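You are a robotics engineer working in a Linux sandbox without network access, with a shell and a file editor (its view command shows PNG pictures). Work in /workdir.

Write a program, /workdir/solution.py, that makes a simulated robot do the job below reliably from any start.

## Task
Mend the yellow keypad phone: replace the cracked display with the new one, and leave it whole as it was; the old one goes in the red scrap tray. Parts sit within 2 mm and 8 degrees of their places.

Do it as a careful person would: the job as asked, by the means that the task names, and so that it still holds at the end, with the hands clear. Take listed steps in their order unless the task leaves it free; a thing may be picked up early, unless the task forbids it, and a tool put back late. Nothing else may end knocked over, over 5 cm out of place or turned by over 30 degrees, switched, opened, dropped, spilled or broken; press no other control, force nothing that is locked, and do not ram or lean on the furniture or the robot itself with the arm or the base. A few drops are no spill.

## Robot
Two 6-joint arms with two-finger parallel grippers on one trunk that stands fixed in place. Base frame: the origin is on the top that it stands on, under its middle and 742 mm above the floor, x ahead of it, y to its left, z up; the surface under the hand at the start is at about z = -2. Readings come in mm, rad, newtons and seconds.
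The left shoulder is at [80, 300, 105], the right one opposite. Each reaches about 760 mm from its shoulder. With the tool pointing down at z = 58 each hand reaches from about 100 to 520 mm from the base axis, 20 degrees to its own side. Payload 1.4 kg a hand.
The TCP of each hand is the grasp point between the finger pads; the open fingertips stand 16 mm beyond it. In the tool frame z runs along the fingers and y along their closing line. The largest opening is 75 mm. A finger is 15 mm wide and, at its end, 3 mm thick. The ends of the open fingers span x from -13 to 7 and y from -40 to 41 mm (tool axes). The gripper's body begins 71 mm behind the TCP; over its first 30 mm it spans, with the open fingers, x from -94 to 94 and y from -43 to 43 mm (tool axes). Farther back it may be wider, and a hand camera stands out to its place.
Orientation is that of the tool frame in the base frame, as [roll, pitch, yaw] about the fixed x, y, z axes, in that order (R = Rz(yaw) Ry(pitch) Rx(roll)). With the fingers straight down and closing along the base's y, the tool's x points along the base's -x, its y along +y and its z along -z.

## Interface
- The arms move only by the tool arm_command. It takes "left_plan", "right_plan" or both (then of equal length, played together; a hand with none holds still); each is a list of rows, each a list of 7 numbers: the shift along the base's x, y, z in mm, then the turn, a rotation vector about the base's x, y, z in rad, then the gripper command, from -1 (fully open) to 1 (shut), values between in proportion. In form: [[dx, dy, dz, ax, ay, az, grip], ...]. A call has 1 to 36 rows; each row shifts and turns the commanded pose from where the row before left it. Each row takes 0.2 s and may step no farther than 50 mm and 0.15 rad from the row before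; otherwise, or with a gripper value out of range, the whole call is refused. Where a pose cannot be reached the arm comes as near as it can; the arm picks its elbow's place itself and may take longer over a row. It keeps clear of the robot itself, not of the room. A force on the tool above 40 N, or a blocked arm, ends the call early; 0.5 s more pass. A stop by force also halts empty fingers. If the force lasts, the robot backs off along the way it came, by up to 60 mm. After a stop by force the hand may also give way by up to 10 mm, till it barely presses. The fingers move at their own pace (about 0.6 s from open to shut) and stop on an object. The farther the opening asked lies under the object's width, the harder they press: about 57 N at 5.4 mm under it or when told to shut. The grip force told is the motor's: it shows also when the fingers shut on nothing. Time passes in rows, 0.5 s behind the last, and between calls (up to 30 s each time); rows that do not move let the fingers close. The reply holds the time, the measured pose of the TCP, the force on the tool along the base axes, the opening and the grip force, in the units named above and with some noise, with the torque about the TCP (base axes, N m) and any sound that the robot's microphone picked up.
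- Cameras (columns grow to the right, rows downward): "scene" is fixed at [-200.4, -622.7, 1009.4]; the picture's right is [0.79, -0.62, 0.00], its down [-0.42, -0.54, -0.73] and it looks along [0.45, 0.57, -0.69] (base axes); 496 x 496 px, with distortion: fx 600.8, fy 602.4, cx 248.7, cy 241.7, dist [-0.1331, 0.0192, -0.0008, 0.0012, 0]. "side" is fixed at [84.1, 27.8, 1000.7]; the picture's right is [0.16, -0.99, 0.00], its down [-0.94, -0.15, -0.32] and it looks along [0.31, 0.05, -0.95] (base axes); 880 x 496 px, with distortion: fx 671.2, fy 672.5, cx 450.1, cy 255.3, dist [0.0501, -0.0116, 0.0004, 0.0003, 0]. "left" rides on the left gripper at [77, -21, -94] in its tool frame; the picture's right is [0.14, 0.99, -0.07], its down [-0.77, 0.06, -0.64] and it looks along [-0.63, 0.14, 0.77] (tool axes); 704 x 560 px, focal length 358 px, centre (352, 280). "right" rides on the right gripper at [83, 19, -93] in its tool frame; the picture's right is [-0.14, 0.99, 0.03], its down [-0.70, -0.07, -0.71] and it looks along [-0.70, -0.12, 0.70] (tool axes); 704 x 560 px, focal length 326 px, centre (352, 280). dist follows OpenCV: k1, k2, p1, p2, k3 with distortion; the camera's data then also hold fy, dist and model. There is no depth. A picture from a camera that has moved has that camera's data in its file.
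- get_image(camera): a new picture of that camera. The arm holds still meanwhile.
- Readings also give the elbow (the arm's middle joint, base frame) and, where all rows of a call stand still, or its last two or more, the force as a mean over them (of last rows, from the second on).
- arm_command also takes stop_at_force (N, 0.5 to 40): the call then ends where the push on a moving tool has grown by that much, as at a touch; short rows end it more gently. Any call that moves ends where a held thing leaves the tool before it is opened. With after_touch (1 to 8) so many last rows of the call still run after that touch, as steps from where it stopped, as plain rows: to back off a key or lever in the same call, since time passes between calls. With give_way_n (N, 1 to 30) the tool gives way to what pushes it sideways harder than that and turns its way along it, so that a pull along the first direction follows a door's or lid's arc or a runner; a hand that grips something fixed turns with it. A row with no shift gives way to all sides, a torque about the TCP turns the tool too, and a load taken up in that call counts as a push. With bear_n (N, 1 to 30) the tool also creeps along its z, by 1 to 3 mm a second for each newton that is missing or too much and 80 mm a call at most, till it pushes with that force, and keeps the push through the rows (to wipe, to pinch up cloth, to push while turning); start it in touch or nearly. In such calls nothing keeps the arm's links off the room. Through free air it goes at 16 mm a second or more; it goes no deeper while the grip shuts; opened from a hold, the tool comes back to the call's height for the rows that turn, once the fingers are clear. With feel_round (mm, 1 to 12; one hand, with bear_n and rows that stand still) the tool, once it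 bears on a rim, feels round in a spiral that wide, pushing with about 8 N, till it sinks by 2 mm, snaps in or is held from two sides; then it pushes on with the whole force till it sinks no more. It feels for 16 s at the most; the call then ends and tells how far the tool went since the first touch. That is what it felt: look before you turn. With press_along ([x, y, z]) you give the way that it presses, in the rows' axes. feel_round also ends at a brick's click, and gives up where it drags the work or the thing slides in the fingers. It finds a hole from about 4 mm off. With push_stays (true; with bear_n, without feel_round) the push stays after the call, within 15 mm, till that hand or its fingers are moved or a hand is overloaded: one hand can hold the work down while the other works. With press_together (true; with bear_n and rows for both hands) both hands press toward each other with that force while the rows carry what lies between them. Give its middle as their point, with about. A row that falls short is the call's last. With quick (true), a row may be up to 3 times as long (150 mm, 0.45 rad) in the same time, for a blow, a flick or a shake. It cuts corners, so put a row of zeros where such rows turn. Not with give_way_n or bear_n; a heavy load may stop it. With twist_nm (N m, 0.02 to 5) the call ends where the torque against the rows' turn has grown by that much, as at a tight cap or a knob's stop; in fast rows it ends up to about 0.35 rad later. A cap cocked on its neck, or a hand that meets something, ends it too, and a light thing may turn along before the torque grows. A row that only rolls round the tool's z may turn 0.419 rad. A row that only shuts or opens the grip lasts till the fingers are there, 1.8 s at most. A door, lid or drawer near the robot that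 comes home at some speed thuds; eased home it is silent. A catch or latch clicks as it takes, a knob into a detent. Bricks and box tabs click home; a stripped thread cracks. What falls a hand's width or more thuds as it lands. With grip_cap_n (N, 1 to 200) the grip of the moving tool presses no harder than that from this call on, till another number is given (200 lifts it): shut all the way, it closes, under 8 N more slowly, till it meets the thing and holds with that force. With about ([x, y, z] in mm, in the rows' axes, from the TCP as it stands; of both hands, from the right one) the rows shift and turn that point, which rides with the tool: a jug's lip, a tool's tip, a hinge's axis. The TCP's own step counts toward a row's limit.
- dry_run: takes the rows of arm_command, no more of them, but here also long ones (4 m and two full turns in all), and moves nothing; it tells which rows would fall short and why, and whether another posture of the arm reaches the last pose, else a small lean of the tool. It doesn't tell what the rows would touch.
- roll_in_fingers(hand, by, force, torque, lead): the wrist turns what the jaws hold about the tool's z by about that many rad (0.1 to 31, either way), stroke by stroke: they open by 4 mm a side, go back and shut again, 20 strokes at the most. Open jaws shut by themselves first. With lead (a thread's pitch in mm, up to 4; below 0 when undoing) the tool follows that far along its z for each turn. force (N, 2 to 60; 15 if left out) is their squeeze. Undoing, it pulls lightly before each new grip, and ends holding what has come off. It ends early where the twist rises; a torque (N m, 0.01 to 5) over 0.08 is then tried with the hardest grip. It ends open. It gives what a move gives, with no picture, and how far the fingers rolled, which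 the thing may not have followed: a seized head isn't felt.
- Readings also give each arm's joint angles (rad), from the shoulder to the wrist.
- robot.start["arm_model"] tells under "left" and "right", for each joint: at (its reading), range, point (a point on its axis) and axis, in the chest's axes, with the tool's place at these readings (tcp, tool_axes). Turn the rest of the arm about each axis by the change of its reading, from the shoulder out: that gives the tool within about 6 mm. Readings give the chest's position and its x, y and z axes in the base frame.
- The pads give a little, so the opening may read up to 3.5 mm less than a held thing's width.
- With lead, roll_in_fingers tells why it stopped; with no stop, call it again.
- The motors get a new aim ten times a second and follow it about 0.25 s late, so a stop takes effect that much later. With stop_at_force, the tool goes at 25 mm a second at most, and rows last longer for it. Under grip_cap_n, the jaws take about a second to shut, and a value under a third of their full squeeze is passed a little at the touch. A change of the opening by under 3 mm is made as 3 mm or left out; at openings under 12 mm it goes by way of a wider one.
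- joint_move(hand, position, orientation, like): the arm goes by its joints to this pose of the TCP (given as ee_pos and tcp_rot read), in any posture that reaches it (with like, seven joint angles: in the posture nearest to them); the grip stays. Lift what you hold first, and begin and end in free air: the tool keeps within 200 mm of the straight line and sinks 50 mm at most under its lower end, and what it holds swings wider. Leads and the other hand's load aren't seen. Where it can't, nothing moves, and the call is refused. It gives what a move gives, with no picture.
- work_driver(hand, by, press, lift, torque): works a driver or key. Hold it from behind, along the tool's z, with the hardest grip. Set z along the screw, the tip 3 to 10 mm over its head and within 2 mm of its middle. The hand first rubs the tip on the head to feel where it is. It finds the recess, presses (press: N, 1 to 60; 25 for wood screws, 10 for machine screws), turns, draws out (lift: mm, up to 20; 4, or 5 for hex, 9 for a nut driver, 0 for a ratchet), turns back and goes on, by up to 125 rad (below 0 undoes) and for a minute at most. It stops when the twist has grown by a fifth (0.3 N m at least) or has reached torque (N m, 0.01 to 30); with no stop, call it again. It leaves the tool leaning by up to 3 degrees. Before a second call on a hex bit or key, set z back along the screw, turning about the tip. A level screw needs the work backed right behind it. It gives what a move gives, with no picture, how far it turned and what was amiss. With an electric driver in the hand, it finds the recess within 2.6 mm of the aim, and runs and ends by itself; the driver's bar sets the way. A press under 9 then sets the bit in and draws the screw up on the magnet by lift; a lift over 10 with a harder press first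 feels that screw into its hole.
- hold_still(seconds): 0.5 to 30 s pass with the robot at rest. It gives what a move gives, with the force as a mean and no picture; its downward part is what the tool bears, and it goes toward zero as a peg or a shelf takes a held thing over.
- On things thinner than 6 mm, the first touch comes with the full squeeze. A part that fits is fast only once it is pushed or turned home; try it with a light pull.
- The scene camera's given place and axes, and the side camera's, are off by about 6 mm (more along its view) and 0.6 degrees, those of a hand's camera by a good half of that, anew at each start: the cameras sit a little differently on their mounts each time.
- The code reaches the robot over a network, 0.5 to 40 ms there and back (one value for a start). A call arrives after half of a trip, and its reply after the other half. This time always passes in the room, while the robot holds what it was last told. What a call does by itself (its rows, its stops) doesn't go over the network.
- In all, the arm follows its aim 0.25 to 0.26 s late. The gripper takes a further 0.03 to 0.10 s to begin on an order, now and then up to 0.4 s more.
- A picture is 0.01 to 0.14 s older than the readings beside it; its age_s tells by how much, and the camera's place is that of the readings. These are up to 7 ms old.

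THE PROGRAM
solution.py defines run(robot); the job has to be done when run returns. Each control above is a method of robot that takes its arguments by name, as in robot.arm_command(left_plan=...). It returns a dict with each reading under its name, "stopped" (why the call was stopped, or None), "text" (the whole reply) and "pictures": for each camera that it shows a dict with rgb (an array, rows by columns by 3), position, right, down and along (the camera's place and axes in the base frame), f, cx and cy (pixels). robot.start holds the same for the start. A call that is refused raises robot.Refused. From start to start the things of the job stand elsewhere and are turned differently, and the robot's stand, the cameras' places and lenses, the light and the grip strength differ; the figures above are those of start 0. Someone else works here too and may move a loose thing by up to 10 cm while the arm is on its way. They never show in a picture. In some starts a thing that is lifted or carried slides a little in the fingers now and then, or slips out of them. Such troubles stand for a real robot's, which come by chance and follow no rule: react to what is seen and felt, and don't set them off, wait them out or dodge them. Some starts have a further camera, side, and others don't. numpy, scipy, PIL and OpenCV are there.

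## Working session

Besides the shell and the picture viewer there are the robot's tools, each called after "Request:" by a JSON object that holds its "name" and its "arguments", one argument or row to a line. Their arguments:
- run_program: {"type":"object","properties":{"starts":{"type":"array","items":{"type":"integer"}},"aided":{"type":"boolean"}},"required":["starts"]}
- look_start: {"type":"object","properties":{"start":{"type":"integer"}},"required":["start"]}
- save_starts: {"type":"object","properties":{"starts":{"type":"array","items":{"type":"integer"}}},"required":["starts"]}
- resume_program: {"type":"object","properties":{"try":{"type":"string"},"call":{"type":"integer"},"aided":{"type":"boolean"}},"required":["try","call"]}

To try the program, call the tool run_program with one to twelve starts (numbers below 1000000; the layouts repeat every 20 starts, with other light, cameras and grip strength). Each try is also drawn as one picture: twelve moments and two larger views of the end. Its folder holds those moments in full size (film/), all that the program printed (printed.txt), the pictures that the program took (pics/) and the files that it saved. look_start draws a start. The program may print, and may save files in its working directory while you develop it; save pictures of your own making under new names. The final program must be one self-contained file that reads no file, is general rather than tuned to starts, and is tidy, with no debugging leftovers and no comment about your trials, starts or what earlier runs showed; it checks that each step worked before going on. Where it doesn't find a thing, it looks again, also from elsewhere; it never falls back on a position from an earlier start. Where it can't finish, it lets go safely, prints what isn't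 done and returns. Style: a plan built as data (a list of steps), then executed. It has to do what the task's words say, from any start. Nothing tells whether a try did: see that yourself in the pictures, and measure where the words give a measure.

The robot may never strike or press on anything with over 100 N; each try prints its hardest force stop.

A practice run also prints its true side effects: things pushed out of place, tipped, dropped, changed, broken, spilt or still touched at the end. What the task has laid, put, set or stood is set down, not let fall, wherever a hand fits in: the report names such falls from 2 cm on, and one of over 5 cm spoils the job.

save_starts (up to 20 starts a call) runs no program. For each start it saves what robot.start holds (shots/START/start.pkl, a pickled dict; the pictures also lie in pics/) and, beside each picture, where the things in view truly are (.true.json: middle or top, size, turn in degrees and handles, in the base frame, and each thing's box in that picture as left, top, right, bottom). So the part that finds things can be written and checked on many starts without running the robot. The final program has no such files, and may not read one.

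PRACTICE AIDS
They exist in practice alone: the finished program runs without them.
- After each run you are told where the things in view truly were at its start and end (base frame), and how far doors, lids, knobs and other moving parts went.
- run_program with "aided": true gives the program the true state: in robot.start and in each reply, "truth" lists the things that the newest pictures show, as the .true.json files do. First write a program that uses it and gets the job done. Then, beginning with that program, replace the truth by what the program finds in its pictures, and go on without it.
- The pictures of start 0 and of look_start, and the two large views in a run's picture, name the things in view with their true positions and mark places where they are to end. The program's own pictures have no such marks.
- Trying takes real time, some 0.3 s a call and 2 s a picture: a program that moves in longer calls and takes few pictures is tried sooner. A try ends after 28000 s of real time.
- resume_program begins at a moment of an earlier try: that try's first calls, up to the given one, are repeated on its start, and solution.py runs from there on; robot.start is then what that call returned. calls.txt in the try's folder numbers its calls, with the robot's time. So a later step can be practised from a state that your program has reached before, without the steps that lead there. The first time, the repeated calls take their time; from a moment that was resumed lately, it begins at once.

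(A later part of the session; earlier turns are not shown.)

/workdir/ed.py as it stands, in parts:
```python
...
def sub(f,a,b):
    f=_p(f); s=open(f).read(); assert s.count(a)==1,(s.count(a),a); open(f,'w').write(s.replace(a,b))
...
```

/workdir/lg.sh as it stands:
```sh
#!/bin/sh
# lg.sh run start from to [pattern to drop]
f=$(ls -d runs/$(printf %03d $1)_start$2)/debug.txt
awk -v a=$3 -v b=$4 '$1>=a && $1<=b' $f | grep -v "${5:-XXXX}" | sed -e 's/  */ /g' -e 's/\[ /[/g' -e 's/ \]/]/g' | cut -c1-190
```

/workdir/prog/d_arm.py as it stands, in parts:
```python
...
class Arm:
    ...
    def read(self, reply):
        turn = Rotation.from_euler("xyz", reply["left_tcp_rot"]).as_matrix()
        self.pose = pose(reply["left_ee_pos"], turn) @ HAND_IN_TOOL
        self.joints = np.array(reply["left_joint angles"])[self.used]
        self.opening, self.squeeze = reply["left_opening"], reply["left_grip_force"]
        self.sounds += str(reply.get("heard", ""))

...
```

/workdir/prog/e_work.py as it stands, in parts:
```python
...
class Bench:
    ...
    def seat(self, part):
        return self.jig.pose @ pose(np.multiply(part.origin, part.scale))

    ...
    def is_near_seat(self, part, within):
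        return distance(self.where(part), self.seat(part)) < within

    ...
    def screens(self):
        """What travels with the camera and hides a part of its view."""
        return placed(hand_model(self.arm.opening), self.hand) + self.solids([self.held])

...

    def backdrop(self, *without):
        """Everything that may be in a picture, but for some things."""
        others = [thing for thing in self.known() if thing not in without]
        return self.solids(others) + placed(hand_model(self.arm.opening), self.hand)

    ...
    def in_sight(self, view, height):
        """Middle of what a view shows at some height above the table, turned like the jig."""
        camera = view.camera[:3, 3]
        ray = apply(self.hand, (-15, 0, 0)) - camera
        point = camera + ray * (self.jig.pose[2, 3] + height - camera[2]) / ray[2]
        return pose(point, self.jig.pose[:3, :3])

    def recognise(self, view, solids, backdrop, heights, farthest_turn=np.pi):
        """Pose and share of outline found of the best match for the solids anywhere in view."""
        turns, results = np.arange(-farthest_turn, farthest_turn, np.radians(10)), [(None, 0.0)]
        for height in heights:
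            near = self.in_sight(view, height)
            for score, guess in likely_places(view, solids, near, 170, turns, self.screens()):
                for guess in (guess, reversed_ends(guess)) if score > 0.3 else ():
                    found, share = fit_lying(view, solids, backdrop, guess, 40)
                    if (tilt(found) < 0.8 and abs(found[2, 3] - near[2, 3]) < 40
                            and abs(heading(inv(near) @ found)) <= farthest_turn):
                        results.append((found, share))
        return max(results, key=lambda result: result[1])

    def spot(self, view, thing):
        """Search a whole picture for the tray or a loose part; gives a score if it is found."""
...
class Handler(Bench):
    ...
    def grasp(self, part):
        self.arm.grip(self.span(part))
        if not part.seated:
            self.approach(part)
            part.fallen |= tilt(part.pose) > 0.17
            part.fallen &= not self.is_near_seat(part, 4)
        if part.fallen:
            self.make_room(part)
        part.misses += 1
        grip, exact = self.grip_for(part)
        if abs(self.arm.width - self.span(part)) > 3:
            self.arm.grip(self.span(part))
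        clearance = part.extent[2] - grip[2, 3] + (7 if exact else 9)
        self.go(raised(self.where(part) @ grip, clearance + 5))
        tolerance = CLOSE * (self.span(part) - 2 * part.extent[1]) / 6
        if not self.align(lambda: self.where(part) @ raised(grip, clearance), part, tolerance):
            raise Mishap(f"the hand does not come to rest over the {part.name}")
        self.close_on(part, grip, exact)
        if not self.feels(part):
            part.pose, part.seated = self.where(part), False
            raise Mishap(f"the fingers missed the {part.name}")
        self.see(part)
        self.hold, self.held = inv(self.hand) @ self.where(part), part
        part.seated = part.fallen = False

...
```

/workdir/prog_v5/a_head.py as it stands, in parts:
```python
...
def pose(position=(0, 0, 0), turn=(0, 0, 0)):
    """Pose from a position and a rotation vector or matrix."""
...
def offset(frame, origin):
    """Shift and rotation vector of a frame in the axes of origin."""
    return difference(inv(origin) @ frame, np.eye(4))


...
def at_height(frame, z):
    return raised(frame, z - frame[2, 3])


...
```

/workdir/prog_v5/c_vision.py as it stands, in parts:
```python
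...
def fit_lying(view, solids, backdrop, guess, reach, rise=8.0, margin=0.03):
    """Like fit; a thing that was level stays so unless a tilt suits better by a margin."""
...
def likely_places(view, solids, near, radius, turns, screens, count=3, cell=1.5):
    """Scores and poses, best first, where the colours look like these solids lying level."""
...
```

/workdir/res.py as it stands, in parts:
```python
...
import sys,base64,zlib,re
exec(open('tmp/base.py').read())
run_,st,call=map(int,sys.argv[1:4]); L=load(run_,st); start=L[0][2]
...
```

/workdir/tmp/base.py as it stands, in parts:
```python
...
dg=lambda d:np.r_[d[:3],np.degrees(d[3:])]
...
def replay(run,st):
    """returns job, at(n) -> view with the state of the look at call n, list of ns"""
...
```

```bash
cd /workdir && grep -n "== park cradle" runs/070_start45/debug.txt | head -12; a=$(grep "== park cradle" runs/070_start45/debug.txt | head -1 | awk '{print $1}'); ./lg.sh 70 45 $a $((a+230)) "settle\|travel\|approach\|grip " | cut -c1-150 | head -90
```

```text
265:292  554 == park cradle
284:321  603 == park cradle
299:334  625 == park cradle
313:346  646 == park cradle
330:362  676 == park cradle
348:383  710 == park cradle
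366:403  743 == park cradle
389:424  778 == park cradle
292 554 see [1.0] hand-part [0.78 1.33 12.64 -0.18 -0.91 0.08]
292 554 == park cradle
292 554 grasp cradle
298 566 see [0.9] hand-part [21.97 3.26 9.26 0.34 -0.25 0.18]
300 570 see [0.92] hand-part [21.09 -0.12 10.46 -0.04 -0.07 0.1]
302 574 see [0.91] hand-part [21.34 -0.15 0.78 0.03 -0.02 -0.]
304 576 see [0.91] hand-part [21.34 0.04 0.84 0.09 -0.06 0.18]
304 576 lift cradle
318 598 HEARD None stopped in row 4 (left hand): the held thing left the tool; the commanded pose is now the measured one [-0.7, 0.6, 0.0]
318 598 !! MISHAP the arm stopped (stopped in row 4 (left hand): the held thing left the tool; the commanded pose is now the measured one) 
318 598 recover
321 603 == park cradle
321 603 grasp cradle
328 613 see [0.97, 0.76, 0.78, 0.82, 0.39, 0.76, 0.78, 0.82, 0.39] hand-part [20.03 -0.24 10.81 -0.04 0.39 -0.3] seat [-1.71 -0.44 2.36 0. 0. 0.36]
330 618 see [0.96, 0.79, 0.84, 0.79, 0.84] hand-part [21.14 0.06 0.82 0.25 0.03 0.18] seat [-1.77 -0.32 2.34 0. 0. 0.15]
331 619 !! MISHAP the fingers missed the cradle 
331 619 recover
334 625 == park cradle
334 625 grasp cradle
340 634 see [0.96, 0.75, 0.8, 0.79, 0.4, 0.75, 0.8, 0.79, 0.4] hand-part [20.39 1.01 9.18 0.02 0.33 -0.08] seat [-1.7 -0.39 2.28 0. 0. 0.3]
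342 639 see [0.97, 0.81, 0.85] hand-part [21.22 -0.11 0.47 0.04 0.03 0.15] seat [-1.67 -0.3 2.25 0. 0. 0.05]
343 640 HEARD None stopped in row 1 (left hand): the held thing left the tool; the commanded pose is now the measured one [-1.3, 0.6, -1.0]
343 640 !! MISHAP the arm stopped (stopped in row 1 (left hand): the held thing left the tool; the commanded pose is now the measured one) 
343 640 recover
346 646 == park cradle
346 646 grasp cradle
352 655 see [0.96, 0.78, 0.85] hand-part [21.59 0.05 11.2 1.8 -1.49 0.] seat [-1.17 -0.36 2.16 -1.93 1.26 0.3]
356 667 see [0.98, 0.8, 0.82, 0.81, 0.37] hand-part [21.78 -1.18 1.02 -1.28 -0.59 0.01] seat [-1.05 -0.24 2.12 -0.74 1.73 0.3]
358 668 see [0.97, 0.72, 0.8, 0.8, 0.24] hand-part [21.69 0.16 0.99 -3.57 -0.66 -0.42] seat [-1. -0.21 2.12 1.87 1.81 0.67]
358 668 lift cradle
359 670 HEARD None stopped in row 4 (left hand): the held thing left the tool; the commanded pose is now the measured one [0.1, -0.2, -0.4]
359 670 !! MISHAP the arm stopped (stopped in row 4 (left hand): the held thing left the tool; the commanded pose is now the measured one) 
359 670 recover
362 676 == park cradle
362 676 grasp cradle
369 686 see [0.96, 0.84, 0.84] hand-part [20.34 -1.08 9.87 0.2 0.22 -0.11] seat [-0.74 -0.19 1.22 0. 0. 0.3]
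372 694 see [0.97, 0.89, 0.91] hand-part [21.38 0.13 0.72 -0.04 -0.03 0.1] seat [-0.74 -0.09 1.19 0. 0. 0.22]
374 695 see [0.97, 0.8, 0.89] hand-part [21.29 0.15 0.94 -1.21 -0.7 -0.16] seat [-0.64 -0.13 1.2 1.24 0.69 0.45]
374 695 lift cradle
380 705 HEARD None stopped in row 3 (left hand): the held thing left the tool; the commanded pose is now the measured one [-0.2, 0.4, -1.3]
380 705 !! MISHAP the arm stopped (stopped in row 3 (left hand): the held thing left the tool; the commanded pose is now the measured one) 
380 705 recover
383 710 == park cradle
383 710 grasp cradle
390 720 see [0.97, 0.84, 0.87] hand-part [20.77 -0.01 10.12 -0.14 -0.02 -0.33] seat [-0.58 -0.14 0.9 0. 0. 0.2]
393 728 see [0.96, 0.88, 0.92] hand-part [21.8 -0.48 1.06 0.1 0.03 0.01] seat [-0.53 -0.07 0.91 0. 0. 0.17]
395 729 see [0.97, 0.84, 0.91] hand-part [21.83 0.21 1.1 0.28 -0.03 0.04] seat [-0.51 -0.1 0.89 0. 0. 0.12]
395 729 lift cradle
400 737 HEARD None stopped in row 5 (left hand): the held thing left the tool; the commanded pose is now the measured one [0.7, 0.6, -1.6]
400 737 !! MISHAP the arm stopped (stopped in row 5 (left hand): the held thing left the tool; the commanded pose is now the measured one) 
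400 737 recover
403 743 == park cradle
403 743 grasp cradle
410 753 see [0.97, 0.86, 0.87] hand-part [21.9 0.3 9.97 0.28 -0.09 0.19] seat [-0.66 -0.16 1.07 0. 0. 0.2]
412 758 see [0.97, 0.85, 0.9] hand-part [21.08 0.53 1.06 -0.07 0.04 0.07] seat [-0.64 -0.07 1.05 0. 0. 0.2]
414 759 see [0.96, 0.83, 0.85] hand-part [21.09 0.23 1.1 -0.09 0.03 -0.12] seat [-0.63 -0.12 1.02 0. 0. 0.34]
414 759 lift cradle
417 764 HEARD pop None [1.4, -0.8, -1.1]
417 764 unsnap cradle 3 [0.2, 0.0, -2.2] [0.08, 0.08, 0.05] pop
419 767 parted [0.96, 0.88, 0.99]
420 767 see [0.97, 0.88] hold [20.68 0.04 1.81 -0.02 -1.5 0.52] seat [-0.48 1.16 11.68 -0.15 1.66 -0.44]
420 767 place table [-60. 170.]
421 773 DROP cradle [-60. 152. 40.]
421 773 !! MISHAP DROP 
421 773 recover
424 778 == park cradle
424 778 grasp cradle
427 780 drag from [-55. 139. 12. -27. 2. 2.] 12.0 by [-8. -0.] P 12.0
427 780 grip_for [21.37 0. -1.6] False
431 790 see [0.81, 0.54, 0.75, 0.8, 0.43, 0.54, 0.75, 0.8, 0.41] hand-part [20.11 -2.02 13.58 -2.7 0.83 0.44]
433 796 see [0.84, 0.54, 0.83, 0.82, 0.42] hand-part [21.59 0.18 12.94 0.76 0.33 0.36]
436 806 see [0.87, 0.44, 0.77, 0.78, 0.38, 0.44, 0.77, 0.78, 0.41] hand-part [21.04 -0.29 2.12 -1.2 0.12 -0.29]
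438 807 see [0.86, 0.49, 0.77, 0.76, 0.46, 0.54, 0.77, 0.77, 0.45] hand-part [22.15 0.34 0.74 3.45 -1.22 2.29]
438 807 lift cradle
440 811 see [0.73, 0.73] hold [22.35 0.41 0.54 3.4 -1.52 2.42]
440 811 place table [-60. 170.]
443 815 set_down
448 831 lowered [-0.6 0.01 -0.7 -0.04 0.27 0.15]
448 831 release
451 835 see [0.98] hand-part [21.6 0.96 10.55 2.79 0.83 0.65]
451 835 == park board
451 835 grasp board
457 846 see [0.9] hand-part [-2.35 5.1 8.65 0.28 0.32 0.11]
459 850 see [0.9] hand-part [-1.88 0.75 8.08 0.12 0.26 -0.05]
461 855 see [0.89] hand-part [-2.33 0.42 -1.87 -0.09 0.03 0.02]
463 857 see [0.89] hand-part [-2.3 0.16 -1.96 0.38 -0. -0.02]
463 857 lift board
465 860 see [0.92, 0.92] hold [-2.12 0.14 -2.13 0.27 -0.1 -0.1] seat [0.98 0.41 11.69 -0.13 -0.06 -0.08]
465 860 place rib [-26. -108.]
467 868 DROP board [-2. -38. 42.]
```

```bash
cd /workdir && for x in 061_start60 055_start54 061_start74; do echo $x; grep -B1 "lift cradle" runs/$x/debug.txt | grep seat | sed -e 's/.*seat//' | head -4; done; cat exp/e15.py; cat ed.py
```

```text
061_start60
 [-0.39  0.02  0.64  0.    0.   -0.38]
 [-0.28  0.    0.46  0.    0.   -0.43]
 [-0.27  0.    0.4   0.    0.   -0.06]
055_start54
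 [-0.07  0.03  0.09  0.    0.   -0.05]
 [-1.33  0.14  4.99 -2.41  6.52 -0.86]
 [-0.03  0.04  0.01  0.    0.   -0.2 ]
061_start74
 [-0.24 -0.03  0.28  0.    0.   -0.14]
def run(robot):
    j = Job(robot); out = []
    for verb, name in PLAN:
        if name in ('board', 'cradle', 'cracked display', 'new display') or (name in j.parts and np.random.default_rng(int(j.arm.pose[0, 3] * 1000)).random() < 0.35): arm_drop(j)
        for n in range(ATTEMPTS):
            try:
                if n: j.recover()
                getattr(j, verb)(j.parts.get(name)); break
            except Mishap: pass
        else:
            print(out, 'FAIL', verb, name); return
        out.append(n)
    print(out[3:])
import os
def _p(f): return '/workdir/prog/'+os.path.basename(f)
def sub(f,a,b):
    f=_p(f); s=open(f).read(); assert s.count(a)==1,(s.count(a),a); open(f,'w').write(s.replace(a,b))
def block(f,start,end,new):
    f=_p(f); s=open(f).read(); assert s.count(start)==1,start; i=s.index(start); j=s.index(end,i+1) if end else len(s); open(f,'w').write(s[:i]+new+s[j:])
```

```bash
cd /workdir && cat > tmp/t.py <<'E'
from ed import *
sub('e_work.py','''            part.fallen &= not self.is_near_seat(part, 4)
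''','''            if self.is_near_seat(part, 4):
                part.pose, part.fallen = at_height(part.pose, self.seat(part)[2, 3]), False
''')
E
python - < tmp/t.py; ./lg.sh 70 41 100 135 "settle\|travel" | cut -c1-170 | head -30; python pv.py 0.8 2 70:41:112 70:41:114
```

```text
100 168 see [0.93] hand-part [-0.9 -0.32 2.18 -0.02 0. -0.17]
101 170 grip 25.4 31.5
102 170 see [0.95] hand-part [-0.9 -0.12 2.21 -0.04 -0.03 -0.14]
102 170 lift battery
104 174 see [0.97, 0.99] hold [-0.94 0.14 2.15 -0.11 -0.19 -0.34] seat [0.63 1.94 11.14 -0.01 0.25 0.36]
104 174 place table [-120. -10.]
105 178 DROP battery [-73. -16. 42.]
105 178 !! MISHAP DROP 
105 178 recover
107 181 grip 33.0 33.0
108 184 == park battery
108 184 grasp battery
109 184 grip 38.2 38.0
109 184 approach battery
110 184 LOST battery [0.96, 0.15, 0.23, 0.16, 0.25, 0.42, 0.48, 0.17, 0.27]
110 184 spot battery 0.0 0.96 
110 184 search battery
112 192 spot battery 0.0 0.52 
114 199 spot battery 0.0 0.42 
116 208 spot battery 0.0 0.52 
118 215 spot battery 0.0 0.52 
120 225 spot battery 0.0 0.22 
122 233 spot battery 0.0 0.38 
124 241 spot battery 0.0 0.46 
126 250 spot battery 0.0 0.54 
128 258 spot battery 0.0 0.56 
130 265 spot battery 0.0 0.42 
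132 273 spot battery 0.0 0.49 
132 273 !! MISHAP the battery was not found 
132 273 recover
```

View /workdir/tmp/m.png

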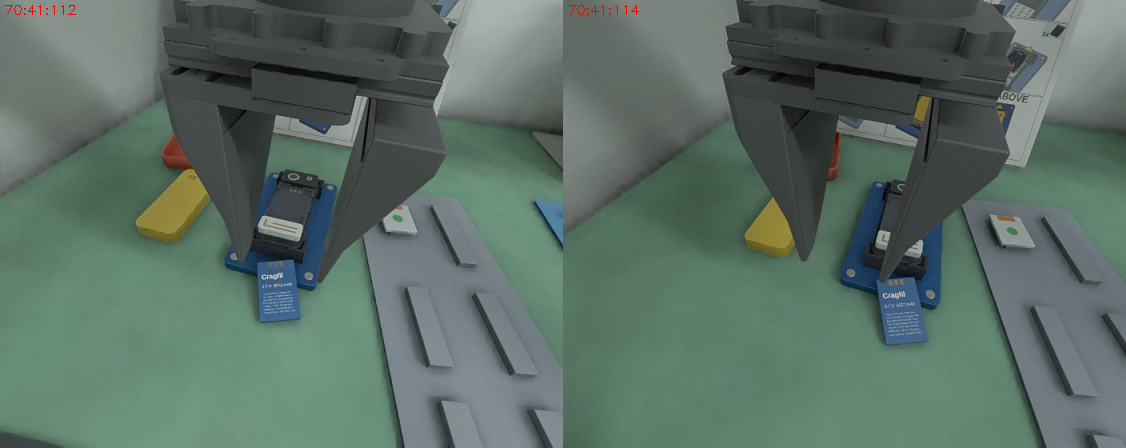

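```bash
cd /workdir && cat > tmp/t.py <<'E'
exec(open('tmp/base.py').read())
j,at,ns=replay(70,41)
for n in (110,112,114):
    v=at(n); p=j.parts['battery']
    for name,scr in (('screens',j.screens()),('backdrop',j.backdrop(p))):
      for h in (2,14):
        near=j.in_sight(v,h)
        for s,g in likely_places(v,p.solids,near,170,np.arange(-2,2,np.radians(10)),scr):
            o=dg(offset(g,j.jig.pose))
            if norm(o[:2]-(-90,-12))<30:
                f,sh=fit_lying(v,p.solids,j.backdrop(p),g,40)
                f2,sh2=fit_lying(v,p.solids,j.backdrop(p),g@pose(turn=(0,-.25,0)),40)
                print(n,name,h,round(s,2),o.round(),round(sh,2),dg(offset(f,j.jig.pose)).round(),round(sh2,2),dg(offset(f2,j.jig.pose)).round())
E
timeout 300 python - < tmp/t.py
```

```text
110 backdrop 2 0.51 [-89. -10.   2.   0.   0.  25.] 0.9 [-88. -11.   7.  -3. -12.  21.] 0.91 [-88. -11.   7.  -2. -13.  21.]
110 backdrop 14 0.51 [-93. -11.  14.   0.   0.  25.] 0.9 [-88. -11.   7.  -3. -11.  21.] 0.89 [-88. -11.   7.  -2. -13.  21.]
112 backdrop 2 0.54 [-88. -10.   2.   0.   0.  25.] 0.87 [-86. -10.   7.  -3.  -9.  21.] 0.88 [-87. -11.   7.  -0. -14.  22.]
112 backdrop 14 0.54 [-93. -10.  14.   0.   0.  25.] 0.87 [-86. -10.   8.  -3.  -8.  21.] 0.87 [-87. -11.   8.  -1. -14.  22.]
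114 backdrop 2 0.44 [-92. -18.   2.   0.   0. -65.] 0.25 [-72. -13.   4.   0.   0. -66.] 0.3 [-76. -17.  -0. -36.   7. -68.]
114 backdrop 14 0.45 [-99. -15.  14.   0.   0. -65.] 0.31 [-76. -11.  11. -15.  10. -63.] 0.24 [-87. -13.  15. -38.   6. -70.]
```

```bash
cd /workdir && cat > tmp/t.py <<'E'
from ed import *
sub('e_work.py','''            for score, guess in likely_places(view, solids, near, 170, turns, self.screens()):
''','''            screens = backdrop if height < 10 else self.screens()
            for score, guess in likely_places(view, solids, near, 170, turns, screens):
''')
E
python - < tmp/t.py; cat > tmp/t.py <<'E'
exec(open('tmp/base.py').read())
import re
for run,st in ((61,45),(61,52),(61,53),(61,56),(61,58),(61,59)):
    j,at,ns=replay(run,st)
    for l in open('runs/%03d_start%d/debug.txt'%(run,st)):
        m=re.match(r' *(\d+) +\d+ +spot ([a-z ]+) ([\d.]+)',l)
        if m and 'tray' not in m[2] and float(m[3])>0:
            v=at(int(m[1])); print(run,st,m[1],m[2],m[3],round(j.spot(v,j.parts[m[2]]),2))
E
timeout 500 python - < tmp/t.py; ./build.sh
```

```text
61 45 39 new display 0.98 0.98
61 52 42 new display 0.91 0.91
61 53 35 new display 0.9 0.9
61 56 39 new display 1.0 1.0
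61 58 37 new display 0.99 0.99
61 59 42 new display 0.98 0.98
61 59 246 board 0.89 0.89
```

Request:
{"name": "run_program", "arguments": {
  "starts": [61,62,63,64,65,67,71,72,73,76,77,78]
}}

```text
start 61: the program ran to its end; ended at 1178 s after 578 calls; force stops 0; side effects: none; picture: runs/071_start61/film.png
truly, at the start (base frame, mm): new display middle [338.0, -2.0, 11.0], turned -84.0 degrees; keypad phone front middle [314.0, 113.0, 26.0], turned -95.0 degrees; yellow phone cover middle [314.0, 113.0, 30.0], turned -95.0 degrees; red scrap tray top [433.0, 250.0, 2.0], turned -82.0 degrees; phone earpiece middle [387.0, -313.0, 11.0], turned -95.0 degrees; front camera middle [391.0, -266.0, 11.0], turned -95.0 degrees; red scrap tray middle [433.0, 250.0, 8.0], turned -82.0 degrees; rear camera middle [382.0, -359.0, 11.0], turned -95.0 degrees; headphone jack middle [395.0, -222.0, 11.0], turned -95.0 degrees; large shield middle [335.0, -265.0, 10.0], turned -95.0 degrees; small main board middle [328.0, -336.0, 10.0], turned -95.0 degrees; small shield middle [340.0, -215.0, 10.0], turned -95.0 degrees; blue parts mat middle [282.0, -280.0, 3.0], turned -95.0 degrees; memory card reader middle [279.0, -211.0, 11.0], turned -95.0 degrees; vibration motor middle [223.0, -253.0, 11.0], turned -95.0 degrees; leaflet middle [547.0, -491.0, 130.0], turned -95.0 degrees
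truly, at the end (base frame, mm): new display middle [334.0, 111.0, 25.0], turned -96.0 degrees; keypad phone front middle [314.0, 113.0, 26.0], turned -95.0 degrees; yellow phone cover middle [314.0, 113.0, 30.0], turned -96.0 degrees; cracked display middle [434.0, 250.0, 4.0], turned -78.0 degrees; red scrap tray top [433.0, 250.0, 2.0], turned -82.0 degrees; phone earpiece middle [387.0, -313.0, 11.0], turned -95.0 degrees; front camera middle [391.0, -266.0, 11.0], turned -95.0 degrees; rear camera middle [382.0, -359.0, 11.0], turned -95.0 degrees; headphone jack middle [395.0, -222.0, 11.0], turned -95.0 degrees; large shield middle [335.0, -265.0, 10.0], turned -95.0 degrees; small main board middle [328.0, -336.0, 10.0], turned -95.0 degrees; small shield middle [340.0, -215.0, 10.0], turned -95.0 degrees; blue parts mat middle [282.0, -280.0, 3.0], turned -95.0 degrees; memory card reader middle [279.0, -211.0, 11.0], turned -95.0 degrees; grey parts mat middle [239.0, -41.0, 3.0], turned -84.0 degrees; vibration motor middle [223.0, -253.0, 11.0], turned -95.0 degrees
mount board: the board is not in its seat
The phone is mended and the cracked display lies in the tray.

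start 62: the program ran to its end; ended at 1014 s after 513 calls; force stops 0; side effects: none; picture: runs/071_start62/film.png
truly, at the start (base frame, mm): new display middle [426.0, -15.0, 5.0], turned -95.0 degrees; keypad phone front middle [366.0, 121.0, 20.0], turned -97.0 degrees; yellow phone cover middle [366.0, 121.0, 24.0], turned -97.0 degrees; red scrap tray top [454.0, 276.0, -4.0], turned -106.0 degrees; phone earpiece middle [431.0, -306.0, 4.0], turned -97.0 degrees; large shield middle [378.0, -259.0, 4.0], turned -97.0 degrees; front camera middle [437.0, -262.0, 4.0], turned -97.0 degrees; small main board middle [370.0, -326.0, 4.0], turned -97.0 degrees; rear camera middle [426.0, -350.0, 5.0], turned -97.0 degrees; red scrap tray middle [454.0, 276.0, 2.0], turned -106.0 degrees; headphone jack middle [442.0, -221.0, 4.0], turned -97.0 degrees; small shield middle [384.0, -211.0, 4.0], turned -97.0 degrees; sim reader middle [315.0, -249.0, 4.0], turned -97.0 degrees; blue parts mat middle [322.0, -271.0, -3.0], turned -97.0 degrees; memory card reader middle [321.0, -205.0, 4.0], turned -97.0 degrees; vibration motor middle [262.0, -243.0, 4.0], turned -97.0 degrees
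truly, at the end (base frame, mm): new display middle [387.0, 119.0, 19.0], turned -97.0 degrees; keypad phone front middle [366.0, 121.0, 20.0], turned -97.0 degrees; yellow phone cover middle [366.0, 121.0, 24.0], turned -97.0 degrees; cracked display middle [455.0, 274.0, -2.0], turned -106.0 degrees; red scrap tray top [454.0, 276.0, -4.0], turned -106.0 degrees; phone earpiece middle [431.0, -306.0, 4.0], turned -97.0 degrees; large shield middle [378.0, -259.0, 4.0], turned -97.0 degrees; front camera middle [437.0, -262.0, 4.0], turned -97.0 degrees; small main board middle [370.0, -326.0, 4.0], turned -97.0 degrees; rear camera middle [426.0, -350.0, 5.0], turned -97.0 degrees; headphone jack middle [442.0, -221.0, 4.0], turned -97.0 degrees; small shield middle [384.0, -211.0, 4.0], turned -97.0 degrees; sim reader middle [315.0, -249.0, 4.0], turned -97.0 degrees; blue parts mat middle [322.0, -271.0, -3.0], turned -97.0 degrees; memory card reader middle [321.0, -205.0, 4.0], turned -97.0 degrees; vibration motor middle [262.0, -243.0, 4.0], turned -97.0 degrees
The phone is mended and the cracked display lies in the tray.

start 63: the program ran to its end; ended at 1103 s after 556 calls; force stops 0; side effects: none; picture: runs/071_start63/film.png
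truly, at the start (base frame, mm): new display middle [428.0, -78.0, 13.0], turned -105.0 degrees; keypad phone front middle [383.0, 86.0, 29.0], turned -96.0 degrees; yellow phone cover middle [383.0, 86.0, 34.0], turned -96.0 degrees; red scrap tray top [488.0, 190.0, 4.0], turned 78.0 degrees; large shield middle [403.0, -291.0, 12.0], turned -96.0 degrees; small shield middle [408.0, -238.0, 12.0], turned -96.0 degrees; front camera middle [459.0, -293.0, 13.0], turned -96.0 degrees; sim reader middle [342.0, -283.0, 13.0], turned -96.0 degrees; phone earpiece middle [454.0, -342.0, 13.0], turned -96.0 degrees; small main board middle [395.0, -366.0, 12.0], turned -96.0 degrees; blue parts mat middle [349.0, -307.0, 5.0], turned -96.0 degrees; headphone jack middle [464.0, -246.0, 13.0], turned -96.0 degrees; memory card reader middle [347.0, -234.0, 13.0], turned -96.0 degrees; rear camera middle [450.0, -390.0, 13.0], turned -96.0 degrees; vibration motor middle [290.0, -278.0, 13.0], turned -96.0 degrees; small phone frame middle [282.0, -357.0, 13.0], turned -96.0 degrees
truly, at the end (base frame, mm): new display middle [404.0, 84.0, 28.0], turned -96.0 degrees; keypad phone front middle [383.0, 86.0, 29.0], turned -96.0 degrees; yellow phone cover middle [383.0, 86.0, 34.0], turned -96.0 degrees; cracked display middle [492.0, 188.0, 6.0], turned -105.0 degrees; red scrap tray top [488.0, 190.0, 4.0], turned 78.0 degrees; large shield middle [403.0, -291.0, 12.0], turned -96.0 degrees; small shield middle [408.0, -238.0, 12.0], turned -96.0 degrees; front camera middle [459.0, -293.0, 13.0], turned -96.0 degrees; sim reader middle [342.0, -283.0, 13.0], turned -96.0 degrees; phone earpiece middle [454.0, -342.0, 13.0], turned -96.0 degrees; small main board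 middle [395.0, -366.0, 12.0], turned -96.0 degrees; blue parts mat middle [349.0, -307.0, 5.0], turned -96.0 degrees; headphone jack middle [464.0, -246.0, 13.0], turned -96.0 degrees; memory card reader middle [347.0, -234.0, 13.0], turned -96.0 degrees; rear camera middle [450.0, -390.0, 13.0], turned -96.0 degrees; vibration motor middle [290.0, -278.0, 13.0], turned -96.0 degrees
The phone is mended and the cracked display lies in the tray.

start 64: the program ran to its end; ended at 1588 s after 793 calls; force stops 0; side effects: none; picture: runs/071_start64/film.png
truly, at the start (base frame, mm): new display middle [439.0, 1.0, 6.0], turned -102.0 degrees; keypad phone front middle [339.0, 134.0, 21.0], turned -93.0 degrees; yellow phone cover middle [339.0, 134.0, 25.0], turned -93.0 degrees; red scrap tray top [410.0, 295.0, -4.0], turned -95.0 degrees; red scrap tray middle [410.0, 295.0, 3.0], turned -95.0 degrees; small main board middle [379.0, -316.0, 4.0], turned -93.0 degrees; phone earpiece middle [439.0, -289.0, 4.0], turned -93.0 degrees; large shield middle [382.0, -242.0, 4.0], turned -93.0 degrees; rear camera middle [437.0, -338.0, 5.0], turned -93.0 degrees; front camera middle [441.0, -240.0, 4.0], turned -93.0 degrees; blue parts mat middle [327.0, -261.0, -3.0], turned -93.0 degrees; sim reader middle [318.0, -237.0, 4.0], turned -93.0 degrees; small shield middle [384.0, -189.0, 4.0], turned -93.0 degrees; headphone jack middle [443.0, -194.0, 4.0], turned -93.0 degrees; memory card reader middle [320.0, -188.0, 4.0], turned -93.0 degrees; small phone frame middle [261.0, -313.0, 4.0], turned -93.0 degrees
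truly, at the end (base frame, mm): new display middle [360.0, 133.0, 20.0], turned -92.0 degrees; long circuit board middle [339.0, 134.0, 23.0], turned -92.0 degrees; blue phone battery middle [209.0, 139.0, -5.0], turned -92.0 degrees; keypad phone front middle [339.0, 134.0, 21.0], turned -93.0 degrees; speaker module middle [380.0, 132.0, 27.0], turned -93.0 degrees; antenna module middle [296.0, 136.0, 27.0], turned -93.0 degrees; battery cradle middle [336.0, 134.0, 26.0], turned -95.0 degrees; yellow phone cover middle [284.0, 244.0, -1.0], turned -93.0 degrees; cracked display middle [413.0, 299.0, -2.0], turned -93.0 degrees; red scrap tray top [410.0, 295.0, -4.0], turned -95.0 degrees; small main board middle [379.0, -316.0, 4.0], turned -93.0 degrees; phone earpiece middle [439.0, -289.0, 4.0], turned -93.0 degrees; large shield middle [382.0, -242.0, 4.0], turned -93.0 degrees; rear camera middle [437.0, -338.0, 5.0], turned -93.0 degrees; front camera middle [441.0, -240.0, 4.0], turned -93.0 degrees; blue parts mat middle [327.0, -261.0, -3.0], turned -93.0 degrees
mount battery: the battery is not in its seat
mount battery: the battery is not in its seat
mount battery: the battery is not in its seat
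mount battery: the battery is not in its seat
mount battery: the battery is not in its seat
mount battery: the battery is not in its seat
mount battery: the battery is not in its seat
mount battery: the battery is not in its seat
mount battery: the battery is not in its seat
mount battery: the battery is not in its seat
Not done: mount battery, snap_on cover

start 65: the program ran to its end; ended at 1246 s after 633 calls; force stops 0; side effects: none; picture: runs/071_start65/film.png
truly, at the start (base frame, mm): new display middle [426.0, 53.0, 8.0], turned -95.0 degrees; keypad phone front middle [356.0, 169.0, 22.0], turned -95.0 degrees; yellow phone cover middle [356.0, 169.0, 26.0], turned -95.0 degrees; red scrap tray top [461.0, 331.0, -2.0], turned -92.0 degrees; rear camera middle [429.0, -297.0, 9.0], turned -95.0 degrees; small main board middle [375.0, -276.0, 7.0], turned -95.0 degrees; phone earpiece middle [433.0, -255.0, 8.0], turned -95.0 degrees; red scrap tray middle [461.0, 331.0, 5.0], turned -92.0 degrees; large shield middle [381.0, -211.0, 8.0], turned -95.0 degrees; front camera middle [436.0, -212.0, 8.0], turned -95.0 degrees; blue parts mat middle [328.0, -225.0, 0.0], turned -95.0 degrees; sim reader middle [321.0, -204.0, 8.0], turned -95.0 degrees; headphone jack middle [440.0, -171.0, 8.0], turned -95.0 degrees; small shield middle [384.0, -165.0, 8.0], turned -95.0 degrees; small phone frame middle [264.0, -269.0, 8.0], turned -95.0 degrees; memory card reader middle [324.0, -162.0, 8.0], turned -95.0 degrees
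truly, at the end (base frame, mm): new display middle [375.0, 167.0, 21.0], turned -95.0 degrees; keypad phone front middle [356.0, 169.0, 22.0], turned -95.0 degrees; yellow phone cover middle [356.0, 169.0, 26.0], turned -95.0 degrees; cracked display middle [459.0, 332.0, 0.0], turned -95.0 degrees; red scrap tray top [461.0, 331.0, -2.0], turned -92.0 degrees; rear camera middle [429.0, -297.0, 9.0], turned -95.0 degrees; small main board middle [375.0, -276.0, 7.0], turned -95.0 degrees; phone earpiece middle [433.0, -255.0, 8.0], turned -95.0 degrees; large shield middle [381.0, -211.0, 8.0], turned -95.0 degrees; front camera middle [436.0, -212.0, 8.0], turned -95.0 degrees; blue parts mat middle [328.0, -225.0, 0.0], turned -95.0 degrees; sim reader middle [321.0, -204.0, 8.0], turned -95.0 degrees; headphone jack middle [440.0, -171.0, 8.0], turned -95.0 degrees; small shield middle [384.0, -165.0, 8.0], turned -95.0 degrees; small phone frame middle [264.0, -269.0, 8.0], turned -95.0 degrees; grey parts mat middle [333.0, 30.0, 0.0], turned -95.0 degrees
park cradle: the arm stopped (stopped in row 4 (left hand): the held thing left the tool; the commanded pose is now the measured one)
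mount board: the arm stopped (stopped in row 5 (left hand): the held thing left the tool; the commanded pose is now the measured one)
The phone is mended and the cracked display lies in the tray.

start 67: the program ran to its end; ended at 1030 s after 529 calls; force stops 0; side effects: none; picture: runs/071_start67/film.png
truly, at the start (base frame, mm): new display middle [450.0, 43.0, 12.0], turned -78.0 degrees; keypad phone front middle [325.0, 141.0, 31.0], turned -82.0 degrees; yellow phone cover middle [325.0, 141.0, 35.0], turned -82.0 degrees; red scrap tray top [381.0, 315.0, 4.0], turned -80.0 degrees; red scrap tray middle [381.0, 315.0, 10.0], turned -80.0 degrees; small main board middle [449.0, -289.0, 12.0], turned -82.0 degrees; blue parts mat middle [384.0, -249.0, 5.0], turned -82.0 degrees; sim reader middle [371.0, -230.0, 12.0], turned -82.0 degrees; small phone frame middle [322.0, -309.0, 12.0], turned -82.0 degrees; large shield middle [440.0, -222.0, 12.0], turned -82.0 degrees; vibration motor middle [312.0, -238.0, 12.0], turned -82.0 degrees; memory card reader middle [364.0, -186.0, 12.0], turned -82.0 degrees; rear camera middle [516.0, -298.0, 13.0], turned -82.0 degrees; phone earpiece middle [509.0, -253.0, 12.0], turned -82.0 degrees; small shield middle [433.0, -174.0, 12.0], turned -82.0 degrees; front camera middle [503.0, -209.0, 13.0], turned -82.0 degrees
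truly, at the end (base frame, mm): new display middle [347.0, 144.0, 30.0], turned -82.0 degrees; keypad phone front middle [325.0, 141.0, 31.0], turned -82.0 degrees; yellow phone cover middle [325.0, 141.0, 35.0], turned -82.0 degrees; cracked display middle [384.0, 316.0, 6.0], turned -82.0 degrees; red scrap tray top [381.0, 315.0, 4.0], turned -80.0 degrees; small main board middle [449.0, -289.0, 12.0], turned -82.0 degrees; blue parts mat middle [384.0, -249.0, 5.0], turned -82.0 degrees; sim reader middle [371.0, -230.0, 12.0], turned -82.0 degrees; small phone frame middle [322.0, -309.0, 12.0], turned -82.0 degrees; large shield middle [440.0, -222.0, 12.0], turned -82.0 degrees; vibration motor middle [312.0, -238.0, 12.0], turned -82.0 degrees; memory card reader middle [364.0, -186.0, 12.0], turned -82.0 degrees; rear camera middle [516.0, -298.0, 13.0], turned -82.0 degrees; phone earpiece middle [509.0, -253.0, 12.0], turned -82.0 degrees; small shield middle [433.0, -174.0, 12.0], turned -82.0 degrees; front camera middle [503.0, -209.0, 13.0], turned -82.0 degrees
The phone is mended and the cracked display lies in the tray.

start 71: the program ran to its end; ended at 1218 s after 595 calls; force stops 0; side effects: none; picture: runs/071_start71/film.png
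truly, at the start (base frame, mm): new display middle [460.0, 1.0, 5.0], turned -98.0 degrees; keypad phone front middle [364.0, 123.0, 21.0], turned -95.0 degrees; yellow phone cover middle [364.0, 123.0, 26.0], turned -95.0 degrees; red scrap tray top [441.0, 217.0, -4.0], turned -99.0 degrees; large shield middle [392.0, -255.0, 3.0], turned -95.0 degrees; small main board middle [386.0, -328.0, 3.0], turned -95.0 degrees; phone earpiece middle [451.0, -304.0, 3.0], turned -95.0 degrees; front camera middle [455.0, -256.0, 4.0], turned -95.0 degrees; rear camera middle [447.0, -352.0, 4.0], turned -95.0 degrees; red scrap tray middle [441.0, 217.0, 2.0], turned -99.0 degrees; sim reader middle [324.0, -247.0, 3.0], turned -95.0 degrees; blue parts mat middle [333.0, -271.0, -3.0], turned -95.0 degrees; small shield middle [397.0, -203.0, 3.0], turned -95.0 degrees; headphone jack middle [460.0, -211.0, 4.0], turned -95.0 degrees; memory card reader middle [329.0, -199.0, 3.0], turned -95.0 degrees; vibration motor middle [267.0, -241.0, 4.0], turned -95.0 degrees
truly, at the end (base frame, mm): new display middle [385.0, 121.0, 20.0], turned -95.0 degrees; keypad phone front middle [364.0, 123.0, 21.0], turned -95.0 degrees; yellow phone cover middle [364.0, 123.0, 26.0], turned -95.0 degrees; cracked display middle [447.0, 215.0, -2.0], turned -104.0 degrees; red scrap tray top [441.0, 217.0, -4.0], turned -99.0 degrees; large shield middle [392.0, -255.0, 3.0], turned -95.0 degrees; small main board middle [386.0, -328.0, 3.0], turned -95.0 degrees; phone earpiece middle [451.0, -304.0, 3.0], turned -95.0 degrees; front camera middle [455.0, -256.0, 4.0], turned -95.0 degrees; rear camera middle [447.0, -352.0, 4.0], turned -95.0 degrees; sim reader middle [324.0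, -247.0, 3.0], turned -95.0 degrees; blue parts mat middle [333.0, -271.0, -3.0], turned -95.0 degrees; small shield middle [397.0, -203.0, 3.0], turned -95.0 degrees; headphone jack middle [460.0, -211.0, 4.0], turned -95.0 degrees; memory card reader middle [329.0, -199.0, 3.0], turned -95.0 degrees; red scrap tray middle [441.0, 217.0, 2.0], turned -99.0 degrees
mount board: the board is not in its seat
The phone is mended and the cracked display lies in the tray.

start 72: the program ran to its end; ended at 1295 s after 637 calls; force stops 0; side effects: none; picture: runs/071_start72/film.png
truly, at the start (base frame, mm): new display middle [448.0, -46.0, 3.0], turned -90.0 degrees; keypad phone front middle [381.0, 110.0, 19.0], turned -95.0 degrees; yellow phone cover middle [381.0, 110.0, 23.0], turned -95.0 degrees; red scrap tray top [489.0, 235.0, -5.0], turned -100.0 degrees; large shield middle [413.0, -268.0, 3.0], turned -95.0 degrees; small main board middle [408.0, -340.0, 3.0], turned -95.0 degrees; sim reader middle [345.0, -260.0, 3.0], turned -95.0 degrees; blue parts mat middle [354.0, -284.0, -4.0], turned -95.0 degrees; phone earpiece middle [473.0, -316.0, 3.0], turned -95.0 degrees; small shield middle [418.0, -217.0, 3.0], turned -95.0 degrees; front camera middle [477.0, -269.0, 3.0], turned -95.0 degrees; memory card reader middle [349.0, -213.0, 3.0], turned -95.0 degrees; rear camera middle [469.0, -363.0, 4.0], turned -95.0 degrees; headphone jack middle [481.0, -224.0, 4.0], turned -95.0 degrees; red scrap tray middle [489.0, 235.0, 1.0], turned -100.0 degrees; vibration motor middle [287.0, -256.0, 3.0], turned -95.0 degrees
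truly, at the end (base frame, mm): new display middle [401.0, 108.0, 18.0], turned -95.0 degrees; keypad phone front middle [381.0, 110.0, 19.0], turned -95.0 degrees; yellow phone cover middle [381.0, 110.0, 23.0], turned -95.0 degrees; cracked display middle [492.0, 235.0, -3.0], turned -104.0 degrees; red scrap tray top [489.0, 235.0, -5.0], turned -100.0 degrees; large shield middle [413.0, -268.0, 3.0], turned -95.0 degrees; small main board middle [408.0, -340.0, 3.0], turned -95.0 degrees; sim reader middle [345.0, -260.0, 3.0], turned -95.0 degrees; blue parts mat middle [354.0, -284.0, -4.0], turned -95.0 degrees; phone earpiece middle [473.0, -316.0, 3.0], turned -95.0 degrees; small shield middle [418.0, -217.0, 3.0], turned -95.0 degrees; front camera middle [477.0, -269.0, 3.0], turned -95.0 degrees; memory card reader middle [349.0, -213.0, 3.0], turned -95.0 degrees; rear camera middle [469.0, -363.0, 4.0], turned -95.0 degrees; headphone jack middle [481.0, -224.0, 4.0], turned -95.0 degrees; vibration motor middle [287.0, -256.0, 3.0], turned -95.0 degrees
park cradle: the arm stopped (stopped in row 4 (left hand): the held thing left the tool; the commanded pose is now the measured one)
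park board: the arm stopped (stopped in row 15 (left hand): the held thing left the tool; the commanded pose is now the measured one)
The phone is mended and the cracked display lies in the tray.

start 73: the program ran to its end; ended at 1253 s after 693 calls; force stops 0; side effects: none; picture: runs/071_start73/film.png
truly, at the start (base frame, mm): new display middle [342.0, 76.0, 10.0], turned -81.0 degrees; keypad phone front middle [310.0, 199.0, 25.0], turned -85.0 degrees; yellow phone cover middle [310.0, 199.0, 30.0], turned -85.0 degrees; red scrap tray top [371.0, 334.0, 2.0], turned -87.0 degrees; small main board middle [411.0, -241.0, 11.0], turned -85.0 degrees; red scrap tray middle [371.0, 334.0, 9.0], turned -87.0 degrees; rear camera middle [473.0, -255.0, 12.0], turned -85.0 degrees; phone earpiece middle [469.0, -207.0, 11.0], turned -85.0 degrees; small phone frame middle [289.0, -254.0, 11.0], turned -85.0 degrees; blue parts mat middle [350.0, -194.0, 4.0], turned -85.0 degrees; large shield middle [404.0, -169.0, 11.0], turned -85.0 degrees; sim reader middle [338.0, -172.0, 11.0], turned -85.0 degrees; front camera middle [465.0, -159.0, 12.0], turned -85.0 degrees; vibration motor middle [282.0, -177.0, 11.0], turned -85.0 degrees; leaflet middle [575.0, 193.0, 124.0], turned -81.0 degrees; small shield middle [400.0, -117.0, 11.0], turned -85.0 degrees
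truly, at the end (base frame, mm): new display middle [330.0, 200.0, 25.0], turned -85.0 degrees; long circuit board middle [310.0, 199.0, 27.0], turned -85.0 degrees; blue phone battery middle [194.0, 179.0, 1.0], turned -85.0 degrees; keypad phone front middle [310.0, 199.0, 25.0], turned -85.0 degrees; speaker module middle [347.0, 202.0, 31.0], turned -85.0 degrees; antenna module middle [270.0, 195.0, 31.0], turned -85.0 degrees; battery cradle middle [307.0, 198.0, 30.0], turned -87.0 degrees; yellow phone cover middle [250.0, 291.0, 5.0], turned -85.0 degrees; cracked display middle [373.0, 335.0, 4.0], turned -85.0 degrees; red scrap tray top [371.0, 334.0, 2.0], turned -87.0 degrees; small main board middle [411.0, -241.0, 11.0], turned -85.0 degrees; rear camera middle [473.0, -255.0, 12.0], turned -85.0 degrees; phone earpiece middle [469.0, -207.0, 11.0], turned -85.0 degrees; small phone frame middle [289.0, -254.0, 11.0], turned -85.0 degrees; blue parts mat middle [350.0, -194.0, 4.0], turned -85.0 degrees; large shield middle [404.0, -169.0, 11.0], turned -85.0 degrees
mount battery: the battery is not in its seat
mount battery: the battery is not in its seat
mount battery: the battery is not in its seat
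mount battery: the battery is not in its seat
mount battery: the battery is not in its seat
mount battery: the battery is not in its seat
mount battery: the battery is not in its seat
mount battery: the battery is not in its seat
mount battery: the battery is not in its seat
mount battery: the battery is not in its seat
Not done: mount battery, snap_on cover

start 76: the program ran to its end; ended at 956 s after 493 calls; force stops 0; side effects: none; picture: runs/071_start76/film.png
truly, at the start (base frame, mm): new display middle [416.0, 72.0, 9.0], turned -79.0 degrees; keypad phone front middle [286.0, 186.0, 26.0], turned -78.0 degrees; yellow phone cover middle [286.0, 186.0, 31.0], turned -78.0 degrees; red scrap tray top [350.0, 331.0, -1.0], turned -76.0 degrees; red scrap tray middle [350.0, 331.0, 6.0], turned -76.0 degrees; small main board middle [438.0, -236.0, 7.0], turned -78.0 degrees; small phone frame middle [314.0, -264.0, 8.0], turned -78.0 degrees; blue parts mat middle [371.0, -200.0, 0.0], turned -78.0 degrees; rear camera middle [503.0, -241.0, 8.0], turned -78.0 degrees; sim reader middle [357.0, -181.0, 7.0], turned -78.0 degrees; large shield middle [424.0, -169.0, 7.0], turned -78.0 degrees; leaflet middle [569.0, 244.0, 128.0], turned -78.0 degrees; phone earpiece middle [494.0, -197.0, 7.0], turned -78.0 degrees; vibration motor middle [300.0, -193.0, 7.0], turned -78.0 degrees; memory card reader middle [347.0, -137.0, 7.0], turned -78.0 degrees; front camera middle [485.0, -153.0, 8.0], turned -78.0 degrees
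truly, at the end (base frame, mm): new display middle [308.0, 190.0, 25.0], turned -78.0 degrees; keypad phone front middle [286.0, 186.0, 26.0], turned -78.0 degrees; yellow phone cover middle [286.0, 186.0, 31.0], turned -78.0 degrees; cracked display middle [355.0, 332.0, 1.0], turned -79.0 degrees; red scrap tray top [350.0, 331.0, -1.0], turned -76.0 degrees; small main board middle [438.0, -236.0, 7.0], turned -78.0 degrees; small phone frame middle [314.0, -264.0, 8.0], turned -78.0 degrees; blue parts mat middle [371.0, -200.0, 0.0], turned -78.0 degrees; rear camera middle [503.0, -241.0, 8.0], turned -78.0 degrees; sim reader middle [357.0, -181.0, 7.0], turned -78.0 degrees; large shield middle [424.0, -169.0, 7.0], turned -78.0 degrees; phone earpiece middle [494.0, -197.0, 7.0], turned -78.0 degrees; vibration motor middle [300.0, -193.0, 7.0], turned -78.0 degrees; memory card reader middle [347.0, -137.0, 7.0], turned -78.0 degrees; front camera middle [485.0, -153.0, 8.0], turned -78.0 degrees; grey parts mat middle [327.0, 21.0, 1.0], turned -79.0 degrees
The phone is mended and the cracked display lies in the tray.

start 77: the program ran to its end; ended at 1495 s after 566 calls; force stops 0; side effects: none; picture: runs/071_start77/film.png
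truly, at the start (base frame, mm): new display middle [438.0, -34.0, 3.0], turned -98.0 degrees; keypad phone front middle [363.0, 116.0, 21.0], turned -98.0 degrees; yellow phone cover middle [363.0, 116.0, 26.0], turned -98.0 degrees; red scrap tray top [487.0, 233.0, -6.0], turned -90.0 degrees; large shield middle [374.0, -263.0, 3.0], turned -98.0 degrees; phone earpiece middle [430.0, -316.0, 4.0], turned -98.0 degrees; front camera middle [437.0, -267.0, 4.0], turned -98.0 degrees; small main board middle [364.0, -337.0, 3.0], turned -98.0 degrees; rear camera middle [424.0, -365.0, 4.0], turned -98.0 degrees; headphone jack middle [444.0, -221.0, 4.0], turned -98.0 degrees; small shield middle [381.0, -210.0, 3.0], turned -98.0 degrees; sim reader middle [306.0, -251.0, 3.0], turned -98.0 degrees; blue parts mat middle [314.0, -276.0, -4.0], turned -98.0 degrees; red scrap tray middle [487.0, 233.0, 1.0], turned -90.0 degrees; memory card reader middle [313.0, -203.0, 3.0], turned -98.0 degrees; vibration motor middle [249.0, -243.0, 4.0], turned -98.0 degrees
truly, at the end (base frame, mm): new display middle [438.0, -34.0, 3.0], turned -98.0 degrees; key mat middle [337.0, 119.0, 20.0], turned -98.0 degrees; long circuit board middle [243.0, -4.0, 1.0], turned -98.0 degrees; blue phone battery middle [224.0, 133.0, -7.0], turned -98.0 degrees; keypad phone front middle [363.0, 116.0, 21.0], turned -98.0 degrees; speaker module middle [271.0, 261.0, -6.0], turned -98.0 degrees; antenna module middle [260.0, 192.0, -6.0], turned -98.0 degrees; battery cradle middle [201.0, 198.0, -8.0], turned -98.0 degrees; yellow phone cover middle [353.0, 270.0, -2.0], turned -100.0 degrees; cracked display middle [451.0, 163.0, -1.0], turned 79.0 degrees; red scrap tray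 top [487.0, 233.0, -6.0], turned -90.0 degrees; large shield middle [374.0, -263.0, 3.0], turned -98.0 degrees; phone earpiece middle [430.0, -316.0, 4.0], turned -98.0 degrees; front camera middle [437.0, -267.0, 4.0], turned -98.0 degrees; small main board middle [364.0, -337.0, 3.0], turned -98.0 degrees; rear camera middle [424.0, -365.0, 4.0], turned -98.0 degrees
scrap cracked display: the arm stopped (stopped in row 9 (left hand): the held thing left the tool; the commanded pose is now the measured one)
scrap cracked display: the cracked display was not found
scrap cracked display: the cracked display is not where it was
scrap cracked display: the cracked display is not where it was
scrap cracked display: the cracked display was not found
scrap cracked display: the cracked display was not found
scrap cracked display: the cracked display was not found
scrap cracked display: the cracked display was not found
scrap cracked display: the cracked display was not found
scrap cracked display: the cracked display was not found
Not done: scrap cracked display, lay_in new display, mount board, snap_on cradle, snap_on speaker, snap_on antenna, mount battery, snap_on cover

start 78: the program ran to its end; ended at 1346 s after 681 calls; force stops 0; side effects: none; picture: runs/071_start78/film.png
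truly, at the start (base frame, mm): new display middle [350.0, -35.0, 8.0], turned -97.0 degrees; keypad phone front middle [298.0, 117.0, 25.0], turned -90.0 degrees; yellow phone cover middle [298.0, 117.0, 29.0], turned -90.0 degrees; red scrap tray top [400.0, 267.0, -1.0], turned -71.0 degrees; phone earpiece middle [416.0, -299.0, 8.0], turned -90.0 degrees; red scrap tray middle [400.0, 267.0, 6.0], turned -71.0 degrees; front camera middle [416.0, -255.0, 8.0], turned -90.0 degrees; rear camera middle [415.0, -343.0, 9.0], turned -90.0 degrees; large shield middle [357.0, -259.0, 8.0], turned -90.0 degrees; small main board middle [357.0, -326.0, 8.0], turned -90.0 degrees; headphone jack middle [416.0, -213.0, 8.0], turned -90.0 degrees; small shield middle [357.0, -211.0, 8.0], turned -90.0 degrees; sim reader middle [293.0, -257.0, 8.0], turned -90.0 degrees; blue parts mat middle [303.0, -278.0, 1.0], turned -90.0 degrees; memory card reader middle [293.0, -213.0, 8.0], turned -90.0 degrees; vibration motor middle [239.0, -257.0, 8.0], turned -90.0 degrees
truly, at the end (base frame, mm): new display middle [319.0, 117.0, 24.0], turned -90.0 degrees; keypad phone front middle [298.0, 117.0, 25.0], turned -90.0 degrees; yellow phone cover middle [298.0, 117.0, 29.0], turned -90.0 degrees; cracked display middle [409.0, 275.0, 1.0], turned -63.0 degrees; red scrap tray top [400.0, 267.0, -1.0], turned -71.0 degrees; phone earpiece middle [416.0, -299.0, 8.0], turned -90.0 degrees; front camera middle [416.0, -255.0, 8.0], turned -90.0 degrees; rear camera middle [415.0, -343.0, 9.0], turned -90.0 degrees; large shield middle [357.0, -259.0, 8.0], turned -90.0 degrees; small main board middle [357.0, -326.0, 8.0], turned -90.0 degrees; headphone jack middle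 [416.0, -213.0, 8.0], turned -90.0 degrees; small shield middle [357.0, -211.0, 8.0], turned -90.0 degrees; sim reader middle [293.0, -257.0, 8.0], turned -90.0 degrees; blue parts mat middle [303.0, -278.0, 1.0], turned -90.0 degrees; memory card reader middle [293.0, -213.0, 8.0], turned -90.0 degrees; vibration motor middle [239.0, -257.0, 8.0], turned -90.0 degrees
park cover: the phone has come out of the jig
park cover: the phone has come out of the jig
The phone is mended and the cracked display lies in the tray.
```

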